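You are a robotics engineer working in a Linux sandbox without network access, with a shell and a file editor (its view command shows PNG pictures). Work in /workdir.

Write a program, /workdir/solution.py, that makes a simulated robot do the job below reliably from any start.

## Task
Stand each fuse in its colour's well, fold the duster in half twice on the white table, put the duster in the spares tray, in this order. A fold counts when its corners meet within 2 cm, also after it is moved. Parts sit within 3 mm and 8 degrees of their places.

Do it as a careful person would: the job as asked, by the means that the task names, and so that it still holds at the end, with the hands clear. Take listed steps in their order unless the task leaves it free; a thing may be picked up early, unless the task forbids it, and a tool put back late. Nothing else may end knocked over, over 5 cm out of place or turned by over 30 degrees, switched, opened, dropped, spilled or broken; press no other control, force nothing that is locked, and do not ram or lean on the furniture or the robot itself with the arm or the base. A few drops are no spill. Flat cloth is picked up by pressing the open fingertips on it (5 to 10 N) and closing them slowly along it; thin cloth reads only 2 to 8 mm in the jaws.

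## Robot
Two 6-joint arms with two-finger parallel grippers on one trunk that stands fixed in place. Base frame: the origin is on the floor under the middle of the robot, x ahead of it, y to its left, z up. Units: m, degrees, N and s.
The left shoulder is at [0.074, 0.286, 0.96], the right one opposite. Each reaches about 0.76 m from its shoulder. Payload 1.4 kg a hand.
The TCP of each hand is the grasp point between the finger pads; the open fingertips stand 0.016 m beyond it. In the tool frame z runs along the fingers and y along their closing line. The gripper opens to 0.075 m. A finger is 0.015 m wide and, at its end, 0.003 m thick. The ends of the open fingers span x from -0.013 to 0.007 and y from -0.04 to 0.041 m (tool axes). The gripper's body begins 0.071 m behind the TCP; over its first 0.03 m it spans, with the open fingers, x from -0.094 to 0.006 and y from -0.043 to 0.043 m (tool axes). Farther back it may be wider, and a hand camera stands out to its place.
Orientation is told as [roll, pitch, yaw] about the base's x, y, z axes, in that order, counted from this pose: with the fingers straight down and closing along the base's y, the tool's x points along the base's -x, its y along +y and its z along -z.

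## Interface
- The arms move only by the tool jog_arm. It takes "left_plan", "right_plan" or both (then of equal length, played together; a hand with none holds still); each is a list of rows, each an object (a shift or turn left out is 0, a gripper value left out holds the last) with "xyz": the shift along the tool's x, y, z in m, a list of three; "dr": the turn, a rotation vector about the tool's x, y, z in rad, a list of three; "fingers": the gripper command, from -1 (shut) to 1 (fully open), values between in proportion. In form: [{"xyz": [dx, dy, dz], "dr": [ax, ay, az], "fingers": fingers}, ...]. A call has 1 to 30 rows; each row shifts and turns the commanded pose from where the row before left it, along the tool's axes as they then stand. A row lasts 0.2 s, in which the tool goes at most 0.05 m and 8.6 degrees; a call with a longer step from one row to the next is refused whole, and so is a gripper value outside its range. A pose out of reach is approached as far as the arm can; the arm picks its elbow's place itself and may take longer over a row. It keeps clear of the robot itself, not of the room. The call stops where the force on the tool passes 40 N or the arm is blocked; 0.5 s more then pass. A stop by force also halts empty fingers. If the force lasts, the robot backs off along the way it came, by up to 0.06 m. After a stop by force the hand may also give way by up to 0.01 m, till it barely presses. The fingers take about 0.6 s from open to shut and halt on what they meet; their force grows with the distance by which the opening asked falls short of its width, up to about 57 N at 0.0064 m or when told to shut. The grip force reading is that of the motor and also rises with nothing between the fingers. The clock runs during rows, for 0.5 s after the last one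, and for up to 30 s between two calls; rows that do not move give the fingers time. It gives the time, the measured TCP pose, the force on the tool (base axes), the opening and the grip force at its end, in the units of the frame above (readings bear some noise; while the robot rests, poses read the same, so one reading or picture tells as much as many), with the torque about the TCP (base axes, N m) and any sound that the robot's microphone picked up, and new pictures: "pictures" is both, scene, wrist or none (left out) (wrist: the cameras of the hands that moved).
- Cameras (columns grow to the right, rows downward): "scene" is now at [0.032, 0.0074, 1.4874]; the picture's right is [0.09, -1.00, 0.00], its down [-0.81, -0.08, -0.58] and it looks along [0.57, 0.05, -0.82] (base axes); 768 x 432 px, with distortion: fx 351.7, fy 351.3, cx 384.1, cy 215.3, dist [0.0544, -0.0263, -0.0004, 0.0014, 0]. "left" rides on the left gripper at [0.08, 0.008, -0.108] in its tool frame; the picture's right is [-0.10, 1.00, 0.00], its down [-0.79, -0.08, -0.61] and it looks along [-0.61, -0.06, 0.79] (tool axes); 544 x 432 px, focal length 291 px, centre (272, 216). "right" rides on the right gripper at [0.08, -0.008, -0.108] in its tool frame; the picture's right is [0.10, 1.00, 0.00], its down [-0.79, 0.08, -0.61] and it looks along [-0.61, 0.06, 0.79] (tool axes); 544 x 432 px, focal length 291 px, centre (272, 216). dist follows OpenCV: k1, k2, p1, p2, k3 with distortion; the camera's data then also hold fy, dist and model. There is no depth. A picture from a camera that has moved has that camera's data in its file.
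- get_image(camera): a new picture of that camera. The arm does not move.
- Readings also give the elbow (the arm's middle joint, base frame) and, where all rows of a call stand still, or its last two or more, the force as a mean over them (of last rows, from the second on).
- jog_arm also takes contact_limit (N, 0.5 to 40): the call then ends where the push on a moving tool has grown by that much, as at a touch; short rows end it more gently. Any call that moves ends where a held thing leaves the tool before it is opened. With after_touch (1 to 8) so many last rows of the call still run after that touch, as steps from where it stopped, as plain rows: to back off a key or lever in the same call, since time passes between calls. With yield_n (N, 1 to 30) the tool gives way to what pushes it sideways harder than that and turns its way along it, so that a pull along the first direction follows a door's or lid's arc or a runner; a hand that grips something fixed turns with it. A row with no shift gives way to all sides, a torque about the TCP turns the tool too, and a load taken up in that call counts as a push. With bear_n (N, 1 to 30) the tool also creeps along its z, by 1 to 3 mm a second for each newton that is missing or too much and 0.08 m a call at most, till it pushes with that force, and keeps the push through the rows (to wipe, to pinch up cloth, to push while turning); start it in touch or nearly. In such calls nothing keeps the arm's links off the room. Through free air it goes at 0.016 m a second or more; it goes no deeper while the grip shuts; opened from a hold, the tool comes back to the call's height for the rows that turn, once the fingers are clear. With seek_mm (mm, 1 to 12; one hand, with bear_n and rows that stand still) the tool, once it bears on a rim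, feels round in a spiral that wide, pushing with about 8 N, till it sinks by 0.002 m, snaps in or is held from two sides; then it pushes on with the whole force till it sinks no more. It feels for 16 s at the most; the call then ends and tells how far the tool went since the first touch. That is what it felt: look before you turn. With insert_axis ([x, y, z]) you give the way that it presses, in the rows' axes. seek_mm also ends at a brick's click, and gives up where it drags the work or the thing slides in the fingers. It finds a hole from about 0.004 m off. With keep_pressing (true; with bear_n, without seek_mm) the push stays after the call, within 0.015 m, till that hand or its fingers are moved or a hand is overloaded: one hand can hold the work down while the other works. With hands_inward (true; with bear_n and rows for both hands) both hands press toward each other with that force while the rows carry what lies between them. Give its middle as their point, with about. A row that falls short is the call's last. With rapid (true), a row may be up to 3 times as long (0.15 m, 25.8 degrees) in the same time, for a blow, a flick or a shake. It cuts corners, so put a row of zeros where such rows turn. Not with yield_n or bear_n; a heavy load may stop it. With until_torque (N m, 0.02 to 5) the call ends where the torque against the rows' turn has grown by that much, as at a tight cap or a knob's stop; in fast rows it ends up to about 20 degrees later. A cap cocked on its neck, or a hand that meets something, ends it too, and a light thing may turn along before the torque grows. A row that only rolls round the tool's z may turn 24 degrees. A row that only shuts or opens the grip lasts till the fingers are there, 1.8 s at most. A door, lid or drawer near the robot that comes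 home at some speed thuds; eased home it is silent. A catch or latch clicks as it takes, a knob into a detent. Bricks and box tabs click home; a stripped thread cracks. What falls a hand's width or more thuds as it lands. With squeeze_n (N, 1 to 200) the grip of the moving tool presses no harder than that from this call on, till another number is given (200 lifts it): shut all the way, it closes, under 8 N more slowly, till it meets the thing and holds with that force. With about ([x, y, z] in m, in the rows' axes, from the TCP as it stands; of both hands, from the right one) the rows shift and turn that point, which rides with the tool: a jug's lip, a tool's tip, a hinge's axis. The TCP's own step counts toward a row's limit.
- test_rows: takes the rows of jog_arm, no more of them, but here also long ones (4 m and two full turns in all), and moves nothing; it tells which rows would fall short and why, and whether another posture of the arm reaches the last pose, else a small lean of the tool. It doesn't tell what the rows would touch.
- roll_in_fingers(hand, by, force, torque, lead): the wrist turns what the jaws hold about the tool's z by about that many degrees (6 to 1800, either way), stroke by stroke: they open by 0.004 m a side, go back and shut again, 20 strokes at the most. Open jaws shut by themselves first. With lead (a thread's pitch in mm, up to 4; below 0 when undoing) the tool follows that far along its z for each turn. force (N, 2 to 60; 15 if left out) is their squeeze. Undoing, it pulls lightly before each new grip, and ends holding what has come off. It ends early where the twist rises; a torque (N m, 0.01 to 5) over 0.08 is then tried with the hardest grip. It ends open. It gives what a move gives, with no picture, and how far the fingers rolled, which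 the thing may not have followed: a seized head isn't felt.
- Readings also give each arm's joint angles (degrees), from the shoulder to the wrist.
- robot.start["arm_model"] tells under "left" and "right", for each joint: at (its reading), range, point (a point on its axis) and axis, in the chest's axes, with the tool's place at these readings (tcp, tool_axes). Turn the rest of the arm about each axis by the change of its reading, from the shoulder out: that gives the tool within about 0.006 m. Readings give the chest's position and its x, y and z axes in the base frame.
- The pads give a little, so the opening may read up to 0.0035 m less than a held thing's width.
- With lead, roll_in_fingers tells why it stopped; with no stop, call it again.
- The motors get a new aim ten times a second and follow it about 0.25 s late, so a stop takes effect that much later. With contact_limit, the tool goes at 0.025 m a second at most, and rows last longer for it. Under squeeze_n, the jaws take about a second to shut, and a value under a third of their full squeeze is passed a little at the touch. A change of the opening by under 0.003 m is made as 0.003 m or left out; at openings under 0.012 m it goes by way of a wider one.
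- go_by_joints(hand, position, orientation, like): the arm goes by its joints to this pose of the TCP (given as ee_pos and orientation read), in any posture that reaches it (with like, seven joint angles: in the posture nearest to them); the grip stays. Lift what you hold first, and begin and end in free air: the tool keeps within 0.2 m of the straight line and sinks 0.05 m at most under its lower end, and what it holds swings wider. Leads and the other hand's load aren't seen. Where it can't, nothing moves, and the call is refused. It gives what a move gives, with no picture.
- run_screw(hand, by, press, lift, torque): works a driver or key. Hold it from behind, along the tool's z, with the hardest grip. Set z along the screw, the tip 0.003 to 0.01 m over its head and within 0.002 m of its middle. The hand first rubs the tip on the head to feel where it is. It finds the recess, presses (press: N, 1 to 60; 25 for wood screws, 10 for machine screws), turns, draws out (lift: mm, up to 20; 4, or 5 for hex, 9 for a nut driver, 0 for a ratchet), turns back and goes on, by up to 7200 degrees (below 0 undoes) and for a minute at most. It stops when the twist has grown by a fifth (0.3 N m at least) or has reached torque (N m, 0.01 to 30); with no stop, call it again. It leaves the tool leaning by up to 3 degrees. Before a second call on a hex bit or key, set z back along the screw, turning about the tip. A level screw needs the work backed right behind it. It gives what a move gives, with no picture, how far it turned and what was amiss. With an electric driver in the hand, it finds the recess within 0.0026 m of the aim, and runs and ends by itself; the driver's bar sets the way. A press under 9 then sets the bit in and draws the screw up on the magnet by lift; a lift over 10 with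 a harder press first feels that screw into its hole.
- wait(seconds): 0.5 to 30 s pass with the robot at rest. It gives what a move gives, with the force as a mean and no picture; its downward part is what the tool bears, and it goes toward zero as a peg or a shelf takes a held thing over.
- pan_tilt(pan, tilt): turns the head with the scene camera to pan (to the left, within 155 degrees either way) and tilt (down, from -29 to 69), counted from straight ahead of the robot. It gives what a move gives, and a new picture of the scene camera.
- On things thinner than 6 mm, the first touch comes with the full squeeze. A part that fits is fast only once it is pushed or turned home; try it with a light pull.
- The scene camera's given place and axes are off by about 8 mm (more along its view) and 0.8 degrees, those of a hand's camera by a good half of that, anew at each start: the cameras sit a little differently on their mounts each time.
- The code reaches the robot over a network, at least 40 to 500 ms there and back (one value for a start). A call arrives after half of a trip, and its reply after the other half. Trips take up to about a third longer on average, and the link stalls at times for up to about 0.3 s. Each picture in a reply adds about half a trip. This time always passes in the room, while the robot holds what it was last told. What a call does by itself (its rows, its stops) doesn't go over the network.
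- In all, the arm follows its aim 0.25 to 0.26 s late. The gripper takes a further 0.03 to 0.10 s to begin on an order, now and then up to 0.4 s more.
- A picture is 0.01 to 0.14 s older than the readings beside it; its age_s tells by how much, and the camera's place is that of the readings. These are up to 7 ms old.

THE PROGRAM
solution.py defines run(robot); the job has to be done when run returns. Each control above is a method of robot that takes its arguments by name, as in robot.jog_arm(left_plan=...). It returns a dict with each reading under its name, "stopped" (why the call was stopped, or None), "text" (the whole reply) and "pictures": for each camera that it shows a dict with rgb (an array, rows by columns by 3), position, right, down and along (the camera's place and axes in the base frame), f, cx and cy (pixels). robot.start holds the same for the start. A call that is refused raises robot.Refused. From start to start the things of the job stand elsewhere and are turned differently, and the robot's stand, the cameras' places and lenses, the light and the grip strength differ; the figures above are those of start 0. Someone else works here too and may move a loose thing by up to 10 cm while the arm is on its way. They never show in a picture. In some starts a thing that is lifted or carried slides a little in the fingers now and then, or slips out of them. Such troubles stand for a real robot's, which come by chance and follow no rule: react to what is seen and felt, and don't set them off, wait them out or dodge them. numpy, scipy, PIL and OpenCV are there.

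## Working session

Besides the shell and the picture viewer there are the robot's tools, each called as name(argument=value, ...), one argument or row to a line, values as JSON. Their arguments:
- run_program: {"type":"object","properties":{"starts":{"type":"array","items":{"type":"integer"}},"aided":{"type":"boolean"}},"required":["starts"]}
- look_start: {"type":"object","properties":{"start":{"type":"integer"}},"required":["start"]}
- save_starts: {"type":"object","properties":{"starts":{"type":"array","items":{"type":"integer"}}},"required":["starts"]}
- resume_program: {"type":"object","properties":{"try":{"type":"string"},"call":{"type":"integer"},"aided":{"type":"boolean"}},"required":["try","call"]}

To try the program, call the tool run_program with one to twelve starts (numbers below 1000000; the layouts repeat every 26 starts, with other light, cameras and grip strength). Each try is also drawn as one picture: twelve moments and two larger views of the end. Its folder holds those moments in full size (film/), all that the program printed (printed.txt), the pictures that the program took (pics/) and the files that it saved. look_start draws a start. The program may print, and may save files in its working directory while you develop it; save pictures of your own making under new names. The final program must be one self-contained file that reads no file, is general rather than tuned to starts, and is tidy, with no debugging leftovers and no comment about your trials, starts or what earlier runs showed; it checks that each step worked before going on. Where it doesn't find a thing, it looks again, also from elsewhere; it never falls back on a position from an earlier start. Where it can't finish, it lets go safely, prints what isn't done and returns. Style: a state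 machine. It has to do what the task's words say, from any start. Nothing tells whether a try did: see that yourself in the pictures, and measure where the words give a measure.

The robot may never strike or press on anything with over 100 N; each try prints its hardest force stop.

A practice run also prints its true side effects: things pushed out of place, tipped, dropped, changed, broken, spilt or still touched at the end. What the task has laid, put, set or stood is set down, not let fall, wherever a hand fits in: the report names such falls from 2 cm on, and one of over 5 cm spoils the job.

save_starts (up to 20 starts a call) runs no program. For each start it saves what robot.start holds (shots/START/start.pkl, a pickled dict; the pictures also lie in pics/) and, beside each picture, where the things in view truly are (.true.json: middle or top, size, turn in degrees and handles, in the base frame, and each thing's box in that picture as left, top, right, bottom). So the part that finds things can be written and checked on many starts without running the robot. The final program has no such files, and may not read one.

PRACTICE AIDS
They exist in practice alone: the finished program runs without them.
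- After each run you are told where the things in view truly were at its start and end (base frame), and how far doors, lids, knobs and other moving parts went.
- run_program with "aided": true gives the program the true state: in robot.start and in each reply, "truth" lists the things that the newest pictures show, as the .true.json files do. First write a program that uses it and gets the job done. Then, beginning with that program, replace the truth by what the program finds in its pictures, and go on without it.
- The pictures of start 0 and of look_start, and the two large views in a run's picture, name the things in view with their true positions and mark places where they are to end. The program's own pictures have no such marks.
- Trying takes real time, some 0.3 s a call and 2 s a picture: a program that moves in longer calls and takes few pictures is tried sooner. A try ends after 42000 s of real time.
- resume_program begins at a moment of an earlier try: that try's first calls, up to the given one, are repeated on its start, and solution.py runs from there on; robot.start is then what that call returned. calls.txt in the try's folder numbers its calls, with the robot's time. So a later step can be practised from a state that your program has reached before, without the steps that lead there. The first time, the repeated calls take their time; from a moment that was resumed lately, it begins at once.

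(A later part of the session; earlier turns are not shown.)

run_program(
  starts=[1040,1042,1047,1050,1053,1055,1056,1057,1060,1061,1063,1065],
)

```text
start 1040: the program ran to its end; ended at 543 s after 284 calls; force stops 0; side effects: none; picture: runs/078_start1040/film.png
truly, at the start (base frame, m): green spare fuse middle [0.397, -0.263, 0.769], turned -96.0 degrees; red spare fuse middle [0.496, -0.064, 0.769], turned -45.0 degrees; blue spare fuse middle [0.402, -0.377, 0.769], turned -85.0 degrees; yellow spare fuse middle [0.382, -0.162, 0.769], turned -106.0 degrees; white spare fuse middle [0.405, -0.336, 0.769], turned -78.0 degrees; duster middle [0.502, 0.25, 0.762], its own corners [[0.434, 0.33, 0.741], [0.428, 0.2, 0.768], [0.493, 0.147, 0.741], [0.597, 0.379, 0.741]], 29% lying open; white table top [0.581, 0.05, 0.74], turned -77.0 degrees; spares tray top [0.642, -0.243, 0.744], turned -77.0 degrees
truly, at the end (base frame, m): green spare fuse middle [0.465, -0.178, 0.773], turned -96.0 degrees; red spare fuse middle [0.477, -0.228, 0.773], turned -5.0 degrees; blue spare fuse middle [0.488, -0.277, 0.773], turned -85.0 degrees; yellow spare fuse middle [0.499, -0.328, 0.773], turned -107.0 degrees; white spare fuse middle [0.51, -0.378, 0.773], turned -128.0 degrees; duster middle [0.638, -0.26, 0.75], its own corners [[0.571, -0.16, 0.746], [0.572, -0.157, 0.748], [0.572, -0.159, 0.754], [0.567, -0.163, 0.745]], 25% lying open; white table top [0.581, 0.05, 0.74], turned -77.0 degrees; spares tray top [0.642, -0.243, 0.744], turned -77.0 degrees; spares tray middle [0.612, -0.25, 0.755], turned -77.0 degrees
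The job is done.

start 1042: the program ran to its end; ended at 541 s after 292 calls; force stops 0; side effects: none; picture: runs/078_start1042/film.png
truly, at the start (base frame, m): green spare fuse middle [0.388, -0.235, 0.769], turned -63.0 degrees; red spare fuse middle [0.471, -0.045, 0.769], turned -35.0 degrees; blue spare fuse middle [0.535, -0.426, 0.769], turned -95.0 degrees; yellow spare fuse middle [0.379, -0.176, 0.769], turned -88.0 degrees; white spare fuse middle [0.423, -0.347, 0.769], turned -59.0 degrees; duster middle [0.492, 0.272, 0.762], its own corners [[0.421, 0.349, 0.741], [0.42, 0.219, 0.768], [0.487, 0.169, 0.741], [0.581, 0.404, 0.741]], 29% lying open; white table top [0.579, 0.076, 0.74], turned -75.0 degrees; spares tray top [0.653, -0.215, 0.744], turned -75.0 degrees; spares tray middle [0.623, -0.223, 0.755], turned -75.0 degrees
truly, at the end (base frame, m): green spare fuse middle [0.473, -0.157, 0.773], turned -64.0 degrees; red spare fuse middle [0.486, -0.207, 0.773], turned -35.0 degrees; blue spare fuse middle [0.501, -0.256, 0.773], turned -114.0 degrees; yellow spare fuse middle [0.513, -0.305, 0.773], turned -89.0 degrees; white spare fuse middle [0.526, -0.355, 0.773], turned -59.0 degrees; duster middle [0.652, -0.229, 0.748], its own corners [[0.575, -0.133, 0.746], [0.572, -0.136, 0.747], [0.569, -0.139, 0.756], [0.577, -0.133, 0.745]], 26% lying open; white table top [0.579, 0.076, 0.74], turned -75.0 degrees; spares tray top [0.653, -0.215, 0.744], turned -75.0 degrees; spares tray middle [0.623, -0.223, 0.755], turned -75.0 degrees
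The job is done.

start 1047: the program ran to its end; ended at 533 s after 252 calls; force stops 0; side effects: none; picture: runs/078_start1047/film.png
truly, at the start (base frame, m): green spare fuse middle [0.346, -0.268, 0.769], turned -77.0 degrees; red spare fuse middle [0.345, -0.072, 0.769], turned -89.0 degrees; blue spare fuse middle [0.474, -0.442, 0.769], turned -98.0 degrees; yellow spare fuse middle [0.299, -0.18, 0.769], turned -73.0 degrees; white spare fuse middle [0.337, -0.315, 0.769], turned -67.0 degrees; duster middle [0.425, 0.256, 0.762], its own corners [[0.354, 0.333, 0.741], [0.354, 0.203, 0.768], [0.421, 0.153, 0.741], [0.514, 0.389, 0.741]], 29% lying open; white table top [0.513, 0.06, 0.74], turned -75.0 degrees; spares tray top [0.589, -0.23, 0.744], turned -75.0 degrees; spares tray middle [0.559, -0.238, 0.755], turned -75.0 degrees
truly, at the end (base frame, m): green spare fuse middle [0.41, -0.173, 0.773], turned -109.0 degrees; red spare fuse middle [0.423, -0.223, 0.773], turned -89.0 degrees; blue spare fuse middle [0.437, -0.271, 0.773], turned -98.0 degrees; yellow spare fuse middle [0.449, -0.321, 0.773], turned -83.0 degrees; white spare fuse middle [0.463, -0.37, 0.773], turned -67.0 degrees; duster middle [0.583, -0.241, 0.75], its own corners [[0.492, -0.164, 0.746], [0.49, -0.158, 0.748], [0.492, -0.159, 0.75], [0.494, -0.167, 0.745]], 24% lying open; white table top [0.513, 0.06, 0.74], turned -75.0 degrees; spares tray top [0.589, -0.23, 0.744], turned -75.0 degrees; spares tray middle [0.559, -0.238, 0.755], turned -75.0 degrees
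The job is done.

start 1050: the program ran to its end; ended at 522 s after 257 calls; force stops 0; side effects: none; picture: runs/078_start1050/film.png
truly, at the start (base frame, m): green spare fuse middle [0.333, -0.297, 0.769], turned -60.0 degrees; red spare fuse middle [0.296, -0.118, 0.769], turned -77.0 degrees; blue spare fuse middle [0.362, -0.415, 0.769], turned -109.0 degrees; yellow spare fuse middle [0.31, -0.249, 0.769], turned -71.0 degrees; white spare fuse middle [0.34, -0.364, 0.769], turned -54.0 degrees; duster middle [0.413, 0.233, 0.762], its own corners [[0.342, 0.309, 0.741], [0.342, 0.179, 0.768], [0.41, 0.129, 0.741], [0.502, 0.366, 0.741]], 29% lying open; white table top [0.501, 0.037, 0.74], turned -75.0 degrees; spares tray top [0.577, -0.254, 0.744], turned -75.0 degrees; spares tray middle [0.547, -0.262, 0.755], turned -75.0 degrees
truly, at the end (base frame, m): green spare fuse middle [0.399, -0.196, 0.773], turned -44.0 degrees; red spare fuse middle [0.411, -0.245, 0.773], turned -77.0 degrees; blue spare fuse middle [0.426, -0.295, 0.773], turned -80.0 degrees; yellow spare fuse middle [0.439, -0.345, 0.773], turned -70.0 degrees; white spare fuse middle [0.452, -0.394, 0.773], turned -54.0 degrees; duster middle [0.57, -0.264, 0.75], its own corners [[0.493, -0.168, 0.746], [0.499, -0.168, 0.748], [0.497, -0.169, 0.751], [0.492, -0.17, 0.745]], 25% lying open; white table top [0.501, 0.037, 0.74], turned -75.0 degrees; spares tray top [0.578, -0.253, 0.744], turned -75.0 degrees; spares tray middle [0.548, -0.262, 0.755], turned -75.0 degrees
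The job is done.

start 1053: the program ran to its end; ended at 471 s after 242 calls; force stops 0; side effects: none; picture: runs/078_start1053/film.png
truly, at the start (base frame, m): green spare fuse middle [0.347, -0.313, 0.769], turned -78.0 degrees; red spare fuse middle [0.381, -0.116, 0.769], turned -55.0 degrees; blue spare fuse middle [0.384, -0.422, 0.769], turned -68.0 degrees; yellow spare fuse middle [0.3, -0.123, 0.769], turned -52.0 degrees; white spare fuse middle [0.33, -0.269, 0.769], turned -44.0 degrees; duster middle [0.439, 0.206, 0.762], its own corners [[0.367, 0.283, 0.741], [0.368, 0.153, 0.768], [0.435, 0.103, 0.741], [0.528, 0.339, 0.741]], 29% lying open; white table top [0.527, 0.011, 0.74], turned -75.0 degrees; spares tray top [0.603, -0.28, 0.744], turned -75.0 degrees; spares tray middle [0.573, -0.288, 0.755], turned -75.0 degrees
truly, at the end (base frame, m): green spare fuse middle [0.423, -0.224, 0.773], turned -38.0 degrees; red spare fuse middle [0.436, -0.272, 0.773], turned -55.0 degrees; blue spare fuse middle [0.45, -0.322, 0.773], turned -68.0 degrees; yellow spare fuse middle [0.464, -0.371, 0.773], turned -52.0 degrees; white spare fuse middle [0.477, -0.421, 0.773], turned -44.0 degrees; duster middle [0.599, -0.295, 0.749], its own corners [[0.521, -0.197, 0.747], [0.528, -0.201, 0.748], [0.525, -0.199, 0.75], [0.522, -0.198, 0.745]], 26% lying open; white table top [0.527, 0.011, 0.74], turned -75.0 degrees; spares tray top [0.603, -0.28, 0.744], turned -75.0 degrees; spares tray middle [0.573, -0.288, 0.755], turned -75.0 degrees
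The job is done.

start 1055: the program ran to its end; ended at 511 s after 255 calls; force stops 0; side effects: none; picture: runs/078_start1055/film.png
truly, at the start (base frame, m): green spare fuse middle [0.32, -0.288, 0.769], turned -56.0 degrees; red spare fuse middle [0.3, -0.082, 0.769], turned -102.0 degrees; blue spare fuse middle [0.361, -0.422, 0.769], turned -104.0 degrees; yellow spare fuse middle [0.318, -0.231, 0.769], turned -62.0 degrees; white spare fuse middle [0.347, -0.367, 0.769], turned -88.0 degrees; duster middle [0.415, 0.23, 0.762], its own corners [[0.344, 0.307, 0.741], [0.344, 0.177, 0.768], [0.411, 0.127, 0.741], [0.504, 0.363, 0.741]], 29% lying open; white table top [0.503, 0.034, 0.74], turned -75.0 degrees; spares tray top [0.578, -0.256, 0.744], turned -75.0 degrees; spares tray middle [0.548, -0.264, 0.755], turned -75.0 degrees
truly, at the end (base frame, m): green spare fuse middle [0.399, -0.199, 0.773], turned -54.0 degrees; red spare fuse middle [0.411, -0.249, 0.773], turned -103.0 degrees; blue spare fuse middle [0.425, -0.297, 0.773], turned -104.0 degrees; yellow spare fuse middle [0.438, -0.347, 0.773], turned -62.0 degrees; white spare fuse middle [0.452, -0.396, 0.773], turned -89.0 degrees; duster middle [0.579, -0.277, 0.749], its own corners [[0.494, -0.202, 0.746], [0.489, -0.181, 0.745], [0.489, -0.184, 0.747], [0.492, -0.205, 0.745]], 26% lying open; white table top [0.503, 0.034, 0.74], turned -75.0 degrees; spares tray top [0.578, -0.256, 0.744], turned -75.0 degrees; spares tray middle [0.548, -0.264, 0.755], turned -75.0 degrees
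The job is done.

start 1056: the program ran to its end; ended at 492 s after 265 calls; force stops 0; side effects: none; picture: runs/078_start1056/film.png
truly, at the start (base frame, m): green spare fuse middle [0.306, -0.284, 0.769], turned -70.0 degrees; red spare fuse middle [0.279, -0.124, 0.769], turned -102.0 degrees; blue spare fuse middle [0.499, -0.452, 0.769], turned -71.0 degrees; yellow spare fuse middle [0.332, -0.216, 0.769], turned -81.0 degrees; white spare fuse middle [0.342, -0.345, 0.769], turned -86.0 degrees; duster middle [0.42, 0.24, 0.762], its own corners [[0.349, 0.317, 0.741], [0.347, 0.187, 0.768], [0.414, 0.136, 0.741], [0.51, 0.371, 0.741]], 29% lying open; white table top [0.505, 0.043, 0.74], turned -75.0 degrees; spares tray top [0.576, -0.249, 0.744], turned -75.0 degrees; spares tray middle [0.546, -0.257, 0.755], turned -75.0 degrees
truly, at the end (base frame, m): green spare fuse middle [0.397, -0.19, 0.773], turned -70.0 degrees; red spare fuse middle [0.41, -0.239, 0.773], turned -142.0 degrees; blue spare fuse middle [0.423, -0.288, 0.773], turned -71.0 degrees; yellow spare fuse middle [0.436, -0.338, 0.773], turned -82.0 degrees; white spare fuse middle [0.449, -0.388, 0.773], turned -86.0 degrees; duster middle [0.572, -0.261, 0.749], its own corners [[0.48, -0.187, 0.746], [0.472, -0.18, 0.745], [0.476, -0.187, 0.75], [0.49, -0.181, 0.745]], 25% lying open; white table top [0.505, 0.043, 0.74], turned -75.0 degrees; spares tray top [0.576, -0.249, 0.744], turned -75.0 degrees; spares tray middle [0.546, -0.257, 0.755], turned -75.0 degrees
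The job is done.

start 1057: the program ran to its end; ended at 493 s after 257 calls; force stops 0; side effects: none; picture: runs/078_start1057/film.png
truly, at the start (base frame, m): green spare fuse middle [0.344, -0.306, 0.769], turned -85.0 degrees; red spare fuse middle [0.368, -0.11, 0.769], turned -98.0 degrees; blue spare fuse middle [0.382, -0.433, 0.769], turned -71.0 degrees; yellow spare fuse middle [0.324, -0.259, 0.769], turned -60.0 degrees; white spare fuse middle [0.365, -0.375, 0.769], turned -80.0 degrees; duster middle [0.441, 0.207, 0.762], its own corners [[0.371, 0.285, 0.741], [0.369, 0.155, 0.768], [0.436, 0.104, 0.741], [0.532, 0.338, 0.741]], 29% lying open; white table top [0.526, 0.01, 0.74], turned -76.0 degrees; spares tray top [0.597, -0.282, 0.744], turned -76.0 degrees; spares tray middle [0.567, -0.29, 0.755], turned -76.0 degrees
truly, at the end (base frame, m): green spare fuse middle [0.419, -0.222, 0.773], turned -45.0 degrees; red spare fuse middle [0.43, -0.271, 0.773], turned -97.0 degrees; blue spare fuse middle [0.443, -0.322, 0.773], turned -71.0 degrees; yellow spare fuse middle [0.456, -0.37, 0.773], turned -60.0 degrees; white spare fuse middle [0.469, -0.42, 0.773], turned -79.0 degrees; duster middle [0.595, -0.3, 0.75], its own corners [[0.519, -0.21, 0.746], [0.514, -0.205, 0.747], [0.514, -0.204, 0.748], [0.513, -0.215, 0.745]], 25% lying open; white table top [0.526, 0.01, 0.74], turned -76.0 degrees; spares tray top [0.597, -0.282, 0.744], turned -76.0 degrees; spares tray middle [0.567, -0.29, 0.755], turned -76.0 degrees
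The job is done.

start 1060: the program ran to its end; ended at 516 s after 265 calls; force stops 0; side effects: none; picture: runs/078_start1060/film.png
truly, at the start (base frame, m): green spare fuse middle [0.308, -0.295, 0.769], turned -72.0 degrees; red spare fuse middle [0.418, -0.094, 0.769], turned -107.0 degrees; blue spare fuse middle [0.345, -0.399, 0.769], turned -73.0 degrees; yellow spare fuse middle [0.317, -0.187, 0.769], turned -72.0 degrees; white spare fuse middle [0.325, -0.34, 0.769], turned -91.0 degrees; duster middle [0.437, 0.219, 0.762], its own corners [[0.37, 0.3, 0.741], [0.363, 0.17, 0.768], [0.428, 0.116, 0.741], [0.533, 0.347, 0.741]], 29% lying open; white table top [0.515, 0.019, 0.74], turned -78.0 degrees; spares tray top [0.575, -0.275, 0.744], turned -78.0 degrees; spares tray middle [0.545, -0.281, 0.755], turned -78.0 degrees
truly, at the end (base frame, m): green spare fuse middle [0.398, -0.209, 0.773], turned -72.0 degrees; red spare fuse middle [0.41, -0.259, 0.773], turned -108.0 degrees; blue spare fuse middle [0.421, -0.309, 0.773], turned -73.0 degrees; yellow spare fuse middle [0.431, -0.359, 0.773], turned -71.0 degrees; white spare fuse middle [0.442, -0.408, 0.773], turned -51.0 degrees; duster middle [0.572, -0.283, 0.749], its own corners [[0.481, -0.203, 0.747], [0.483, -0.199, 0.747], [0.481, -0.198, 0.75], [0.483, -0.205, 0.745]], 25% lying open; white table top [0.515, 0.019, 0.74], turned -78.0 degrees; spares tray top [0.575, -0.275, 0.744], turned -78.0 degrees; spares tray middle [0.545, -0.281, 0.755], turned -78.0 degrees
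The job is done.

start 1061: the program ran to its end; ended at 237 s after 127 calls; force stops 0; side effects: none; picture: runs/078_start1061/film.png
truly, at the start (base frame, m): green spare fuse middle [0.276, -0.317, 0.769], turned -78.0 degrees; red spare fuse middle [0.289, -0.129, 0.769], turned -100.0 degrees; blue spare fuse middle [0.366, -0.522, 0.769], turned -104.0 degrees; yellow spare fuse middle [0.236, -0.159, 0.769], turned -85.0 degrees; white spare fuse middle [0.256, -0.412, 0.769], turned -71.0 degrees; duster middle [0.447, 0.17, 0.762], its own corners [[0.39, 0.258, 0.741], [0.367, 0.13, 0.768], [0.424, 0.069, 0.741], [0.558, 0.284, 0.741]], 29% lying open; white table top [0.497, -0.039, 0.74], turned -85.0 degrees; spares tray top [0.519, -0.338, 0.744], turned -85.0 degrees; spares tray middle [0.488, -0.341, 0.755], turned -85.0 degrees
truly, at the end (base frame, m): green spare fuse middle [0.353, -0.249, 0.773], turned -128.0 degrees; red spare fuse middle [0.356, -0.301, 0.773], turned -140.0 degrees; blue spare fuse middle [0.362, -0.352, 0.773], turned -106.0 degrees; yellow spare fuse middle [0.236, -0.159, 0.769], turned -85.0 degrees; white spare fuse middle [0.371, -0.454, 0.773], turned -131.0 degrees; duster middle [0.447, 0.17, 0.762], its own corners [[0.39, 0.258, 0.741], [0.367, 0.13, 0.768], [0.424, 0.069, 0.741], [0.558, 0.284, 0.741]], 29% lying open; white table top [0.497, -0.039, 0.74], turned -85.0 degrees; spares tray top [0.519, -0.338, 0.744], turned -85.0 degrees; spares tray middle [0.488, -0.341, 0.755], turned -85.0 degrees
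Stopped: the yellow fuse is out of reach
Not done: stand the fuses in their wells; fold the duster twice; put the duster in the tray

start 1063: the program ran to its end; ended at 752 s after 365 calls; force stops 0; side effects: none; picture: runs/078_start1063/film.png
truly, at the start (base frame, m): green spare fuse middle [0.413, -0.256, 0.769], turned -87.0 degrees; red spare fuse middle [0.463, -0.034, 0.769], turned -60.0 degrees; blue spare fuse middle [0.441, -0.379, 0.769], turned -74.0 degrees; yellow spare fuse middle [0.423, -0.125, 0.769], turned -63.0 degrees; white spare fuse middle [0.44, -0.297, 0.769], turned -100.0 degrees; duster middle [0.571, 0.246, 0.762], its own corners [[0.508, 0.33, 0.741], [0.493, 0.201, 0.768], [0.555, 0.144, 0.741], [0.674, 0.368, 0.741]], 29% lying open; white table top [0.636, 0.041, 0.74], turned -81.0 degrees; spares tray top [0.677, -0.256, 0.744], turned -81.0 degrees; spares tray middle [0.647, -0.26, 0.755], turned -81.0 degrees
truly, at the end (base frame, m): green spare fuse middle [0.506, -0.179, 0.773], turned -157.0 degrees; red spare fuse middle [0.513, -0.23, 0.773], turned -49.0 degrees; blue spare fuse middle [0.521, -0.28, 0.773], turned -73.0 degrees; yellow spare fuse middle [0.529, -0.33, 0.773], turned -64.0 degrees; white spare fuse middle [0.537, -0.381, 0.773], turned -99.0 degrees; duster middle [0.67, -0.275, 0.75], its own corners [[0.619, -0.159, 0.747], [0.633, -0.16, 0.748], [0.637, -0.162, 0.755], [0.616, -0.16, 0.747]], 26% lying open; white table top [0.636, 0.041, 0.74], turned -81.0 degrees; spares tray top [0.677, -0.256, 0.744], turned -81.0 degrees; spares tray middle [0.647, -0.26, 0.755], turned -81.0 degrees
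The job is done.

start 1065: the program ran to its end; ended at 481 s after 243 calls; force stops 0; side effects: none; picture: runs/078_start1065/film.png
truly, at the start (base frame, m): green spare fuse middle [0.304, -0.293, 0.769], turned -62.0 degrees; red spare fuse middle [0.294, -0.14, 0.769], turned -75.0 degrees; blue spare fuse middle [0.301, -0.429, 0.769], turned -63.0 degrees; yellow spare fuse middle [0.299, -0.229, 0.769], turned -84.0 degrees; white spare fuse middle [0.286, -0.374, 0.769], turned -77.0 degrees; duster middle [0.443, 0.202, 0.762], its own corners [[0.381, 0.286, 0.741], [0.365, 0.157, 0.768], [0.426, 0.099, 0.741], [0.547, 0.323, 0.741]], 29% lying open; white table top [0.506, -0.004, 0.74], turned -82.0 degrees; spares tray top [0.547, -0.301, 0.744], turned -82.0 degrees; spares tray middle [0.516, -0.305, 0.755], turned -82.0 degrees
truly, at the end (base frame, m): green spare fuse middle [0.376, -0.223, 0.773], turned -62.0 degrees; red spare fuse middle [0.383, -0.274, 0.773], turned -85.0 degrees; blue spare fuse middle [0.39, -0.324, 0.773], turned -23.0 degrees; yellow spare fuse middle [0.398, -0.375, 0.773], turned -94.0 degrees; white spare fuse middle [0.405, -0.426, 0.773], turned -117.0 degrees; duster middle [0.54, -0.308, 0.749], its own corners [[0.449, -0.228, 0.747], [0.456, -0.221, 0.747], [0.451, -0.229, 0.755], [0.45, -0.227, 0.745]], 26% lying open; white table top [0.506, -0.004, 0.74], turned -82.0 degrees; spares tray top [0.547, -0.301, 0.744], turned -82.0 degrees; spares tray middle [0.516, -0.305, 0.755], turned -82.0 degrees
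The job is done.
```

```bash
cd /workdir && cp solution.py /tmp/final_078.py; ls runs/078_start1040 runs/078_start1040/film; ls runs/078_start1040/pics | wc -l; ls runs/078_start1040/pics | tail -4; tail -3 runs/078_start1040/calls.txt | cut -c1-250
```

```text
runs/078_start1040:
calls.txt
film
film.png
pics
printed.txt
solution.py

runs/078_start1040/film:
00_0s.png
01_32s.png
02_65s.png
03_101s.png
04_136s.png
05_186s.png
06_263s.png
07_347s.png
08_422s.png
09_477s.png
10_530s.png
11_543s.png
120
317_scene.json
317_scene.png
324_scene.json
324_scene.png
282 539.0 s jog_arm
283 542.4 s jog_arm
284 542.5 s get_image
```

```bash
cd /workdir; ls; ls src dev; wc -l src/*.py; cat src/a_geom.py
```

```text
dev
pics
runs
shots
solution.py
src
start0
dev:
al2.sh
all.sh
at.py
balls.py
base0.py
blk.py
build.py
cal1.py
cal2.py
cal3.py
cal4.py
calls.py
chain.py
cmp.sh
e1.py
e2.py
e3.py
e4.py
e5.py
ed.py
f1.py
f10.py
f11.py
f12.py
f13.py
f14.py
f15.py
f16.py
f17.py
f18.py
f19.py
f2.sh
f20.py
f3.sh
f4.py
f5.py
f6.py
f7.py
f8.py
f9.py
g1.py
g2.py
g3.py
grid.py
h1.py
h2.py
last2.sh
lib.py
mk.sh
mock.py
mos.py
off.py
plan2.py
rep.py
show.sh
sq.py
sum.py
t1.py
t2.py
t3.py
t4.py
t5.py
t6.py
t7.py
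t8.py
t_held.py
trays.pkl
two.sh
w1.py
w2.py
w3.py
wrap.py
x0.py
x1.py
x10.py
x2.py
x3.py
x4.py
x5.py
x6.py
x7.py
x8.py
x9.py
y0.py
y1.py
y2.py
y3.py
y4.py
ytr.py

src:
a_geom.py
b_vision.py
c_rig.py
d_cloth_vision.py
e_job.py
f_cloth_job.py
z_main.py
   271 src/a_geom.py
   339 src/b_vision.py
   283 src/c_rig.py
   157 src/d_cloth_vision.py
   404 src/e_job.py
   491 src/f_cloth_job.py
     5 src/z_main.py
  1950 total
"""Stand the fuses in their wells, fold the duster twice and lay it in the spares tray.

The job is a state machine (class Job, at the end). Both arms and all three cameras are first
calibrated against the coloured rings of the wells, so that everything afterwards is measured
and commanded in one frame, which is the base frame as far as it can be told.
"""
import collections
import copy
import itertools

import cv2
import numpy as np
from scipy import ndimage
from scipy.spatial.transform import Rotation

HANDS = ('left', 'right')
SIDE = {'left': 1, 'right': -1}
COLOURS = ('green', 'red', 'blue', 'yellow', 'white')
UP = np.array([0.0, 0.0, 1.0])

# The robot (m).
ARM_BASE = {'left': np.array([0.06, 0.3, 0.96]), 'right': np.array([0.06, -0.3, 0.96])}
SHOULDER_OFFSET, UPPER_ARM, FOREARM, WRIST_LINK = 0.02, 0.264, 0.2523, 0.0735
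ELBOW_STRAIGHT = 13.76                        # the elbow's reading when the arm is straight
WRIST_IN_TOOL = np.array([-0.044, 0.0, -0.167])
CAMERA_IN_TOOL = np.array([0.08, 0.0, -0.108])
FINGERTIPS = np.array([0.002, 0.0, 0.016])
OPEN_APEXES = np.array([[0.0046, -0.0398, 0.0158], [0.0046, 0.0398, 0.0158]])  # as the camera sees
FULL_OPENING = 0.075
JOINT_STIFFNESS = np.array([80.0, 80, 80, 40, 10, 10])      # N m per rad
STAND_FRONT, STAND_TOP = 0.175, 0.92          # the plate that carries the arms

# The things (m).
FUSE_LENGTH, FUSE_CAP, FUSE_BEVEL = 0.058, 0.014, 0.0003
FUSE_RADIUS, FUSE_BODY, FUSE_DOT = 0.011, 0.0108, 0.005     # radii of caps, body and coloured dot
RING_RADIUS, WELL_RADIUS, WELL_PITCH = 0.0211, 0.012, 0.051
WELL_TOP, WELL_FLOOR = 0.0222, 0.004          # over the table
TRAY_FRONT, TRAY_BACK, TRAY_HALF_WIDTH, TRAY_HEIGHT = -0.033, 0.287, 0.128, 0.03  # from the wells
TRAY_BAY = 0.158                              # from the wells to the middle of the duster's bay
TABLE_FRONT, TABLE_BACK, TABLE_RIGHT, TABLE_LEFT = -0.137, 0.46, -0.23, 0.83     # from the middle well
DUSTER_SIDE, LAYER, PRESSED_LAYER = 0.37, 0.002, 0.00075


class Trouble(Exception):
    """A step that cannot be finished."""


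# ---------------------------------------------------------------------------------- geometry

def unit(v):
    v = np.asarray(v, float)
    return v / max(np.linalg.norm(v), 1e-12)


def flat(v):
    return np.asarray(v, float) * [1, 1, 0]


def gap(a, b):
    """The level distance between two points."""
    return float(np.linalg.norm(flat(a) - flat(b)))


def at_level(p, z):
    return np.array([p[0], p[1], z])


def toward(degrees):
    return np.array([np.cos(np.radians(degrees)), np.sin(np.radians(degrees)), 0.0])


def heading(v):
    return float(np.degrees(np.arctan2(v[1], v[0])))


def wrapped(degrees, period=360):
    return (degrees + period / 2) % period - period / 2


def turn(vector):
    return Rotation.from_rotvec(vector).as_matrix()


def turn_between(start, end):
    """The rotation vector, in base axes, that takes one set of axes to another."""
    return Rotation.from_matrix(end @ start.T).as_rotvec()


def axes_of(roll, pitch, yaw):
    return Rotation.from_euler('xyz', [roll, pitch, yaw], degrees=True).as_matrix() * [-1, 1, -1]


def tool(yaw, lean=0.0, bearing=None):
    """Tool axes, fingers down and turned by yaw, then leaned to point toward the bearing."""
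    bearing = yaw if bearing is None else bearing
    return turn(-np.radians(lean) * toward(bearing + 90)) @ axes_of(0, 0, yaw)


def stance(yaw, lean, tilt):
    """Tool axes that are leaned to point ahead, with the wrist then tilted over to the left."""
    return turn(-np.radians(tilt) * toward(yaw)) @ tool(yaw, lean)


def sidelong(bearing, slope, roll):
    """Tool axes that point along a bearing, down a slope. Rolled by 90, they close upright."""
    axes = tool(bearing, 90 - slope)
    return turn(-np.radians(roll) * axes[:, 2]) @ axes


def tips_at(point, axes):
    """The pose that has the fingertips at a point."""
    return point - axes @ FINGERTIPS, axes


def posture(hand, position, axes):
    """Joint angles (degrees), joint axes and points on them for a TCP pose."""
    wrist = position + axes @ WRIST_IN_TOOL
    out = unit(flat(wrist - ARM_BASE[hand]))
    side = np.cross(UP, out)
    link = unit(axes[:, 2] - side * (axes[:, 2] @ side))
    shoulder = ARM_BASE[hand] + SHOULDER_OFFSET * out
    knuckle = wrist - WRIST_LINK * link
    span = knuckle - shoulder
    cosine = (span @ span - UPPER_ARM ** 2 - FOREARM ** 2) / (2 * UPPER_ARM * FOREARM)
    bend = np.arccos(np.clip(cosine, -1, 1))
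    lift = np.arctan2(span @ out, span[2]) - np.arctan2(FOREARM * np.sin(bend),
                                                       UPPER_ARM + FOREARM * np.cos(bend))
    elbow = shoulder + UPPER_ARM * (np.sin(lift) * out + np.cos(lift) * UP)
    pitch = np.arctan2(link @ out, link[2]) % (2 * np.pi) - lift - bend
    across = np.cross(side, link)
    roll = np.arctan2(np.cross(across, axes[:, 0]) @ axes[:, 2], across @ axes[:, 0])
    angles = np.degrees([np.arctan2(out[1], out[0]), lift, bend, pitch,
                         np.arcsin(axes[:, 2] @ side), roll])
    angles[2:4] += [ELBOW_STRAIGHT, -ELBOW_STRAIGHT]
    return (angles, np.array([UP, side, side, side, -across, axes[:, 2]]),
            np.array([ARM_BASE[hand], shoulder, elbow, knuckle, wrist, wrist]))


def reachable(hand, position, axes, elbow=38):
    """Whether the arm takes this pose with its joints off their ends, and clear of its stand."""
    q = posture(hand, position, axes)[0]
    if not (q[1] < 110 and elbow < q[2] < 166 and abs(q[3]) < 83 and abs(q[4]) < 75
            and abs(q[5]) < 112):
        return False
    body = [CAMERA_IN_TOOL] + [[x, y, -0.085] for x in (-0.075, -0.01) for y in (-0.04, 0.04)]
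    points = position + np.array(body) @ axes.T
    return bool(np.all((points[:, 0] > STAND_FRONT + 0.03) | (points[:, 2] > STAND_TOP + 0.03)))


def balanced(rgb):
    """A picture without its colour cast, which is told from its greyish parts."""
    pixels = np.float32(rgb[::4, ::4]).reshape(-1, 3)
    high, low = pixels.max(1), pixels.min(1)
    grey = np.vstack([pixels[(low > 0.65 * high) & (high > 50) & (high < 250)], np.ones(3)])
    gains = np.median(grey.mean(1, keepdims=True) / grey, 0)
    return cv2.transform(np.ascontiguousarray(rgb), np.diag(gains))


class View:
    """A picture with its camera's pose and lens."""

    def __init__(self, picture):
        self.rgb, self.edges = balanced(picture['rgb']), None
        self.position = np.array(picture['position'], float)
        u, _, vt = np.linalg.svd(np.array([picture[k] for k in ('right', 'down', 'along')]).T)
        self.axes = u @ vt
        self.focal = np.array([picture['f'], picture.get('fy', picture['f'])])
        self.centre = np.array([picture['cx'], picture['cy']]) - 0.5
        self.dist = np.array(picture.get('dist', np.zeros(5)), float)

    def moved(self, shift, rotation, pivot=None):
        pivot = self.position if pivot is None else pivot
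        other, matrix = copy.copy(self), turn(rotation)
        other.position = pivot + shift + matrix @ (self.position - pivot)
        other.axes = matrix @ self.axes
        return other

    def distorted(self, n):
        k1, k2, p1, p2, k3 = self.dist
        x, y = n[..., 0], n[..., 1]
        r2 = np.minimum(x * x + y * y, 2.0)
        gain = 1 + r2 * (k1 + r2 * (k2 + r2 * k3))
        return np.stack([x * gain + 2 * p1 * x * y + p2 * (r2 + 2 * x * x),
                         y * gain + 2 * p2 * x * y + p1 * (r2 + 2 * y * y)], -1)

    def project(self, points):
        local = (np.asarray(points) - self.position) @ self.axes
        n = local[..., :2] / np.maximum(local[..., 2:], 1e-3)
        return (self.distorted(n) if self.dist.any() else n) * self.focal + self.centre

    def rays(self, pixels):
        n = seen = (np.asarray(pixels, float) - self.centre) / self.focal
        for _ in range(5 if self.dist.any() else 0):
            n = n + seen - self.distorted(n)
        return np.concatenate([n, np.ones_like(n[..., :1])], -1) @ self.axes.T

    def on_level(self, pixels, z):
        rays = self.rays(pixels)
        return self.position + rays * (z - self.position[2]) / np.minimum(rays[..., 2:], -1e-3)

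    def shows(self, points, margin=0):
        pixels, size = self.project(points), np.array(self.rgb.shape[1::-1])
        return np.all((pixels >= margin) & (pixels <= size - 1 - margin), -1)

    def sample(self, points, image=None):
        """The picture's values (or those of an image of its size) at some points in space."""
        pixels = self.project(points).astype(np.float32)
        grid = pixels.reshape(1, -1, 2) if pixels.ndim < 3 else pixels
        values = cv2.remap(self.rgb if image is None else image, grid, None, cv2.INTER_LINEAR,
                           borderMode=cv2.BORDER_REPLICATE)
        return values.reshape(pixels.shape[:-1] + values.shape[2:])


class Plan:
    """A level grid of points, onto which pictures are laid to be seen from straight above."""

    def __init__(self, middle, half, cell):
        self.cell, self.origin = cell, np.asarray(middle, float) - [half, half, 0]
        steps = np.arange(int(round(2 * half / cell)) + 1)
        self.points = self.point(np.stack(np.meshgrid(steps, steps), -1))

    def point(self, cells):
        cells = np.asarray(cells, float)
        return self.origin + self.cell * np.concatenate([cells, 0 * cells[..., :1]], -1)

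    def cells(self, points):
        return (np.asarray(points) - self.origin)[..., :2] / self.cell


class Frame:
    """A place with a heading; points are told by how far ahead, to the left and up they lie."""

    def __init__(self, origin, yaw):
        self.origin, self.yaw = np.asarray(origin, float), float(yaw)

    def point(self, depth, left, height=0.0):
        return self.origin + depth * toward(self.yaw) + left * toward(self.yaw + 90) + height * UP

    def local(self, points):
        offset = np.asarray(points) - self.origin
        return offset @ toward(self.yaw), offset @ toward(self.yaw + 90)


class Tray(Frame):
    """The spares tray, placed by its middle well; heights count from the table."""

    def __init__(self, origin, yaw, order):
        super().__init__(origin, yaw)
        self.order, self.table = list(order), self.origin[2] - WELL_TOP

    def point(self, depth, left, height=0.0):
        return super().point(depth, left, height - WELL_TOP)

    def well(self, colour):
        return self.point(0, WELL_PITCH * (2 - self.order.index(colour)), WELL_TOP)

    def over_table(self, point, margin=0.0):
        depth, left = self.local(point)
        return min(depth - TABLE_FRONT, TABLE_BACK - depth, left - TABLE_RIGHT, TABLE_LEFT - left) > margin

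    def ground(self, point):
        """The height that a thing rests at there: on the block with the wells, or on the table."""
        return WELL_TOP if self.clearance(point) < 0 and self.local(point)[0] < -TRAY_FRONT else 0

    def clearance(self, points):
        """How far points lie outside the tray's outline (below zero: inside)."""
        depth, left = self.local(points)
        return np.maximum(np.maximum(TRAY_FRONT - depth, depth - TRAY_BACK),
                          np.abs(left) - TRAY_HALF_WIDTH)
```

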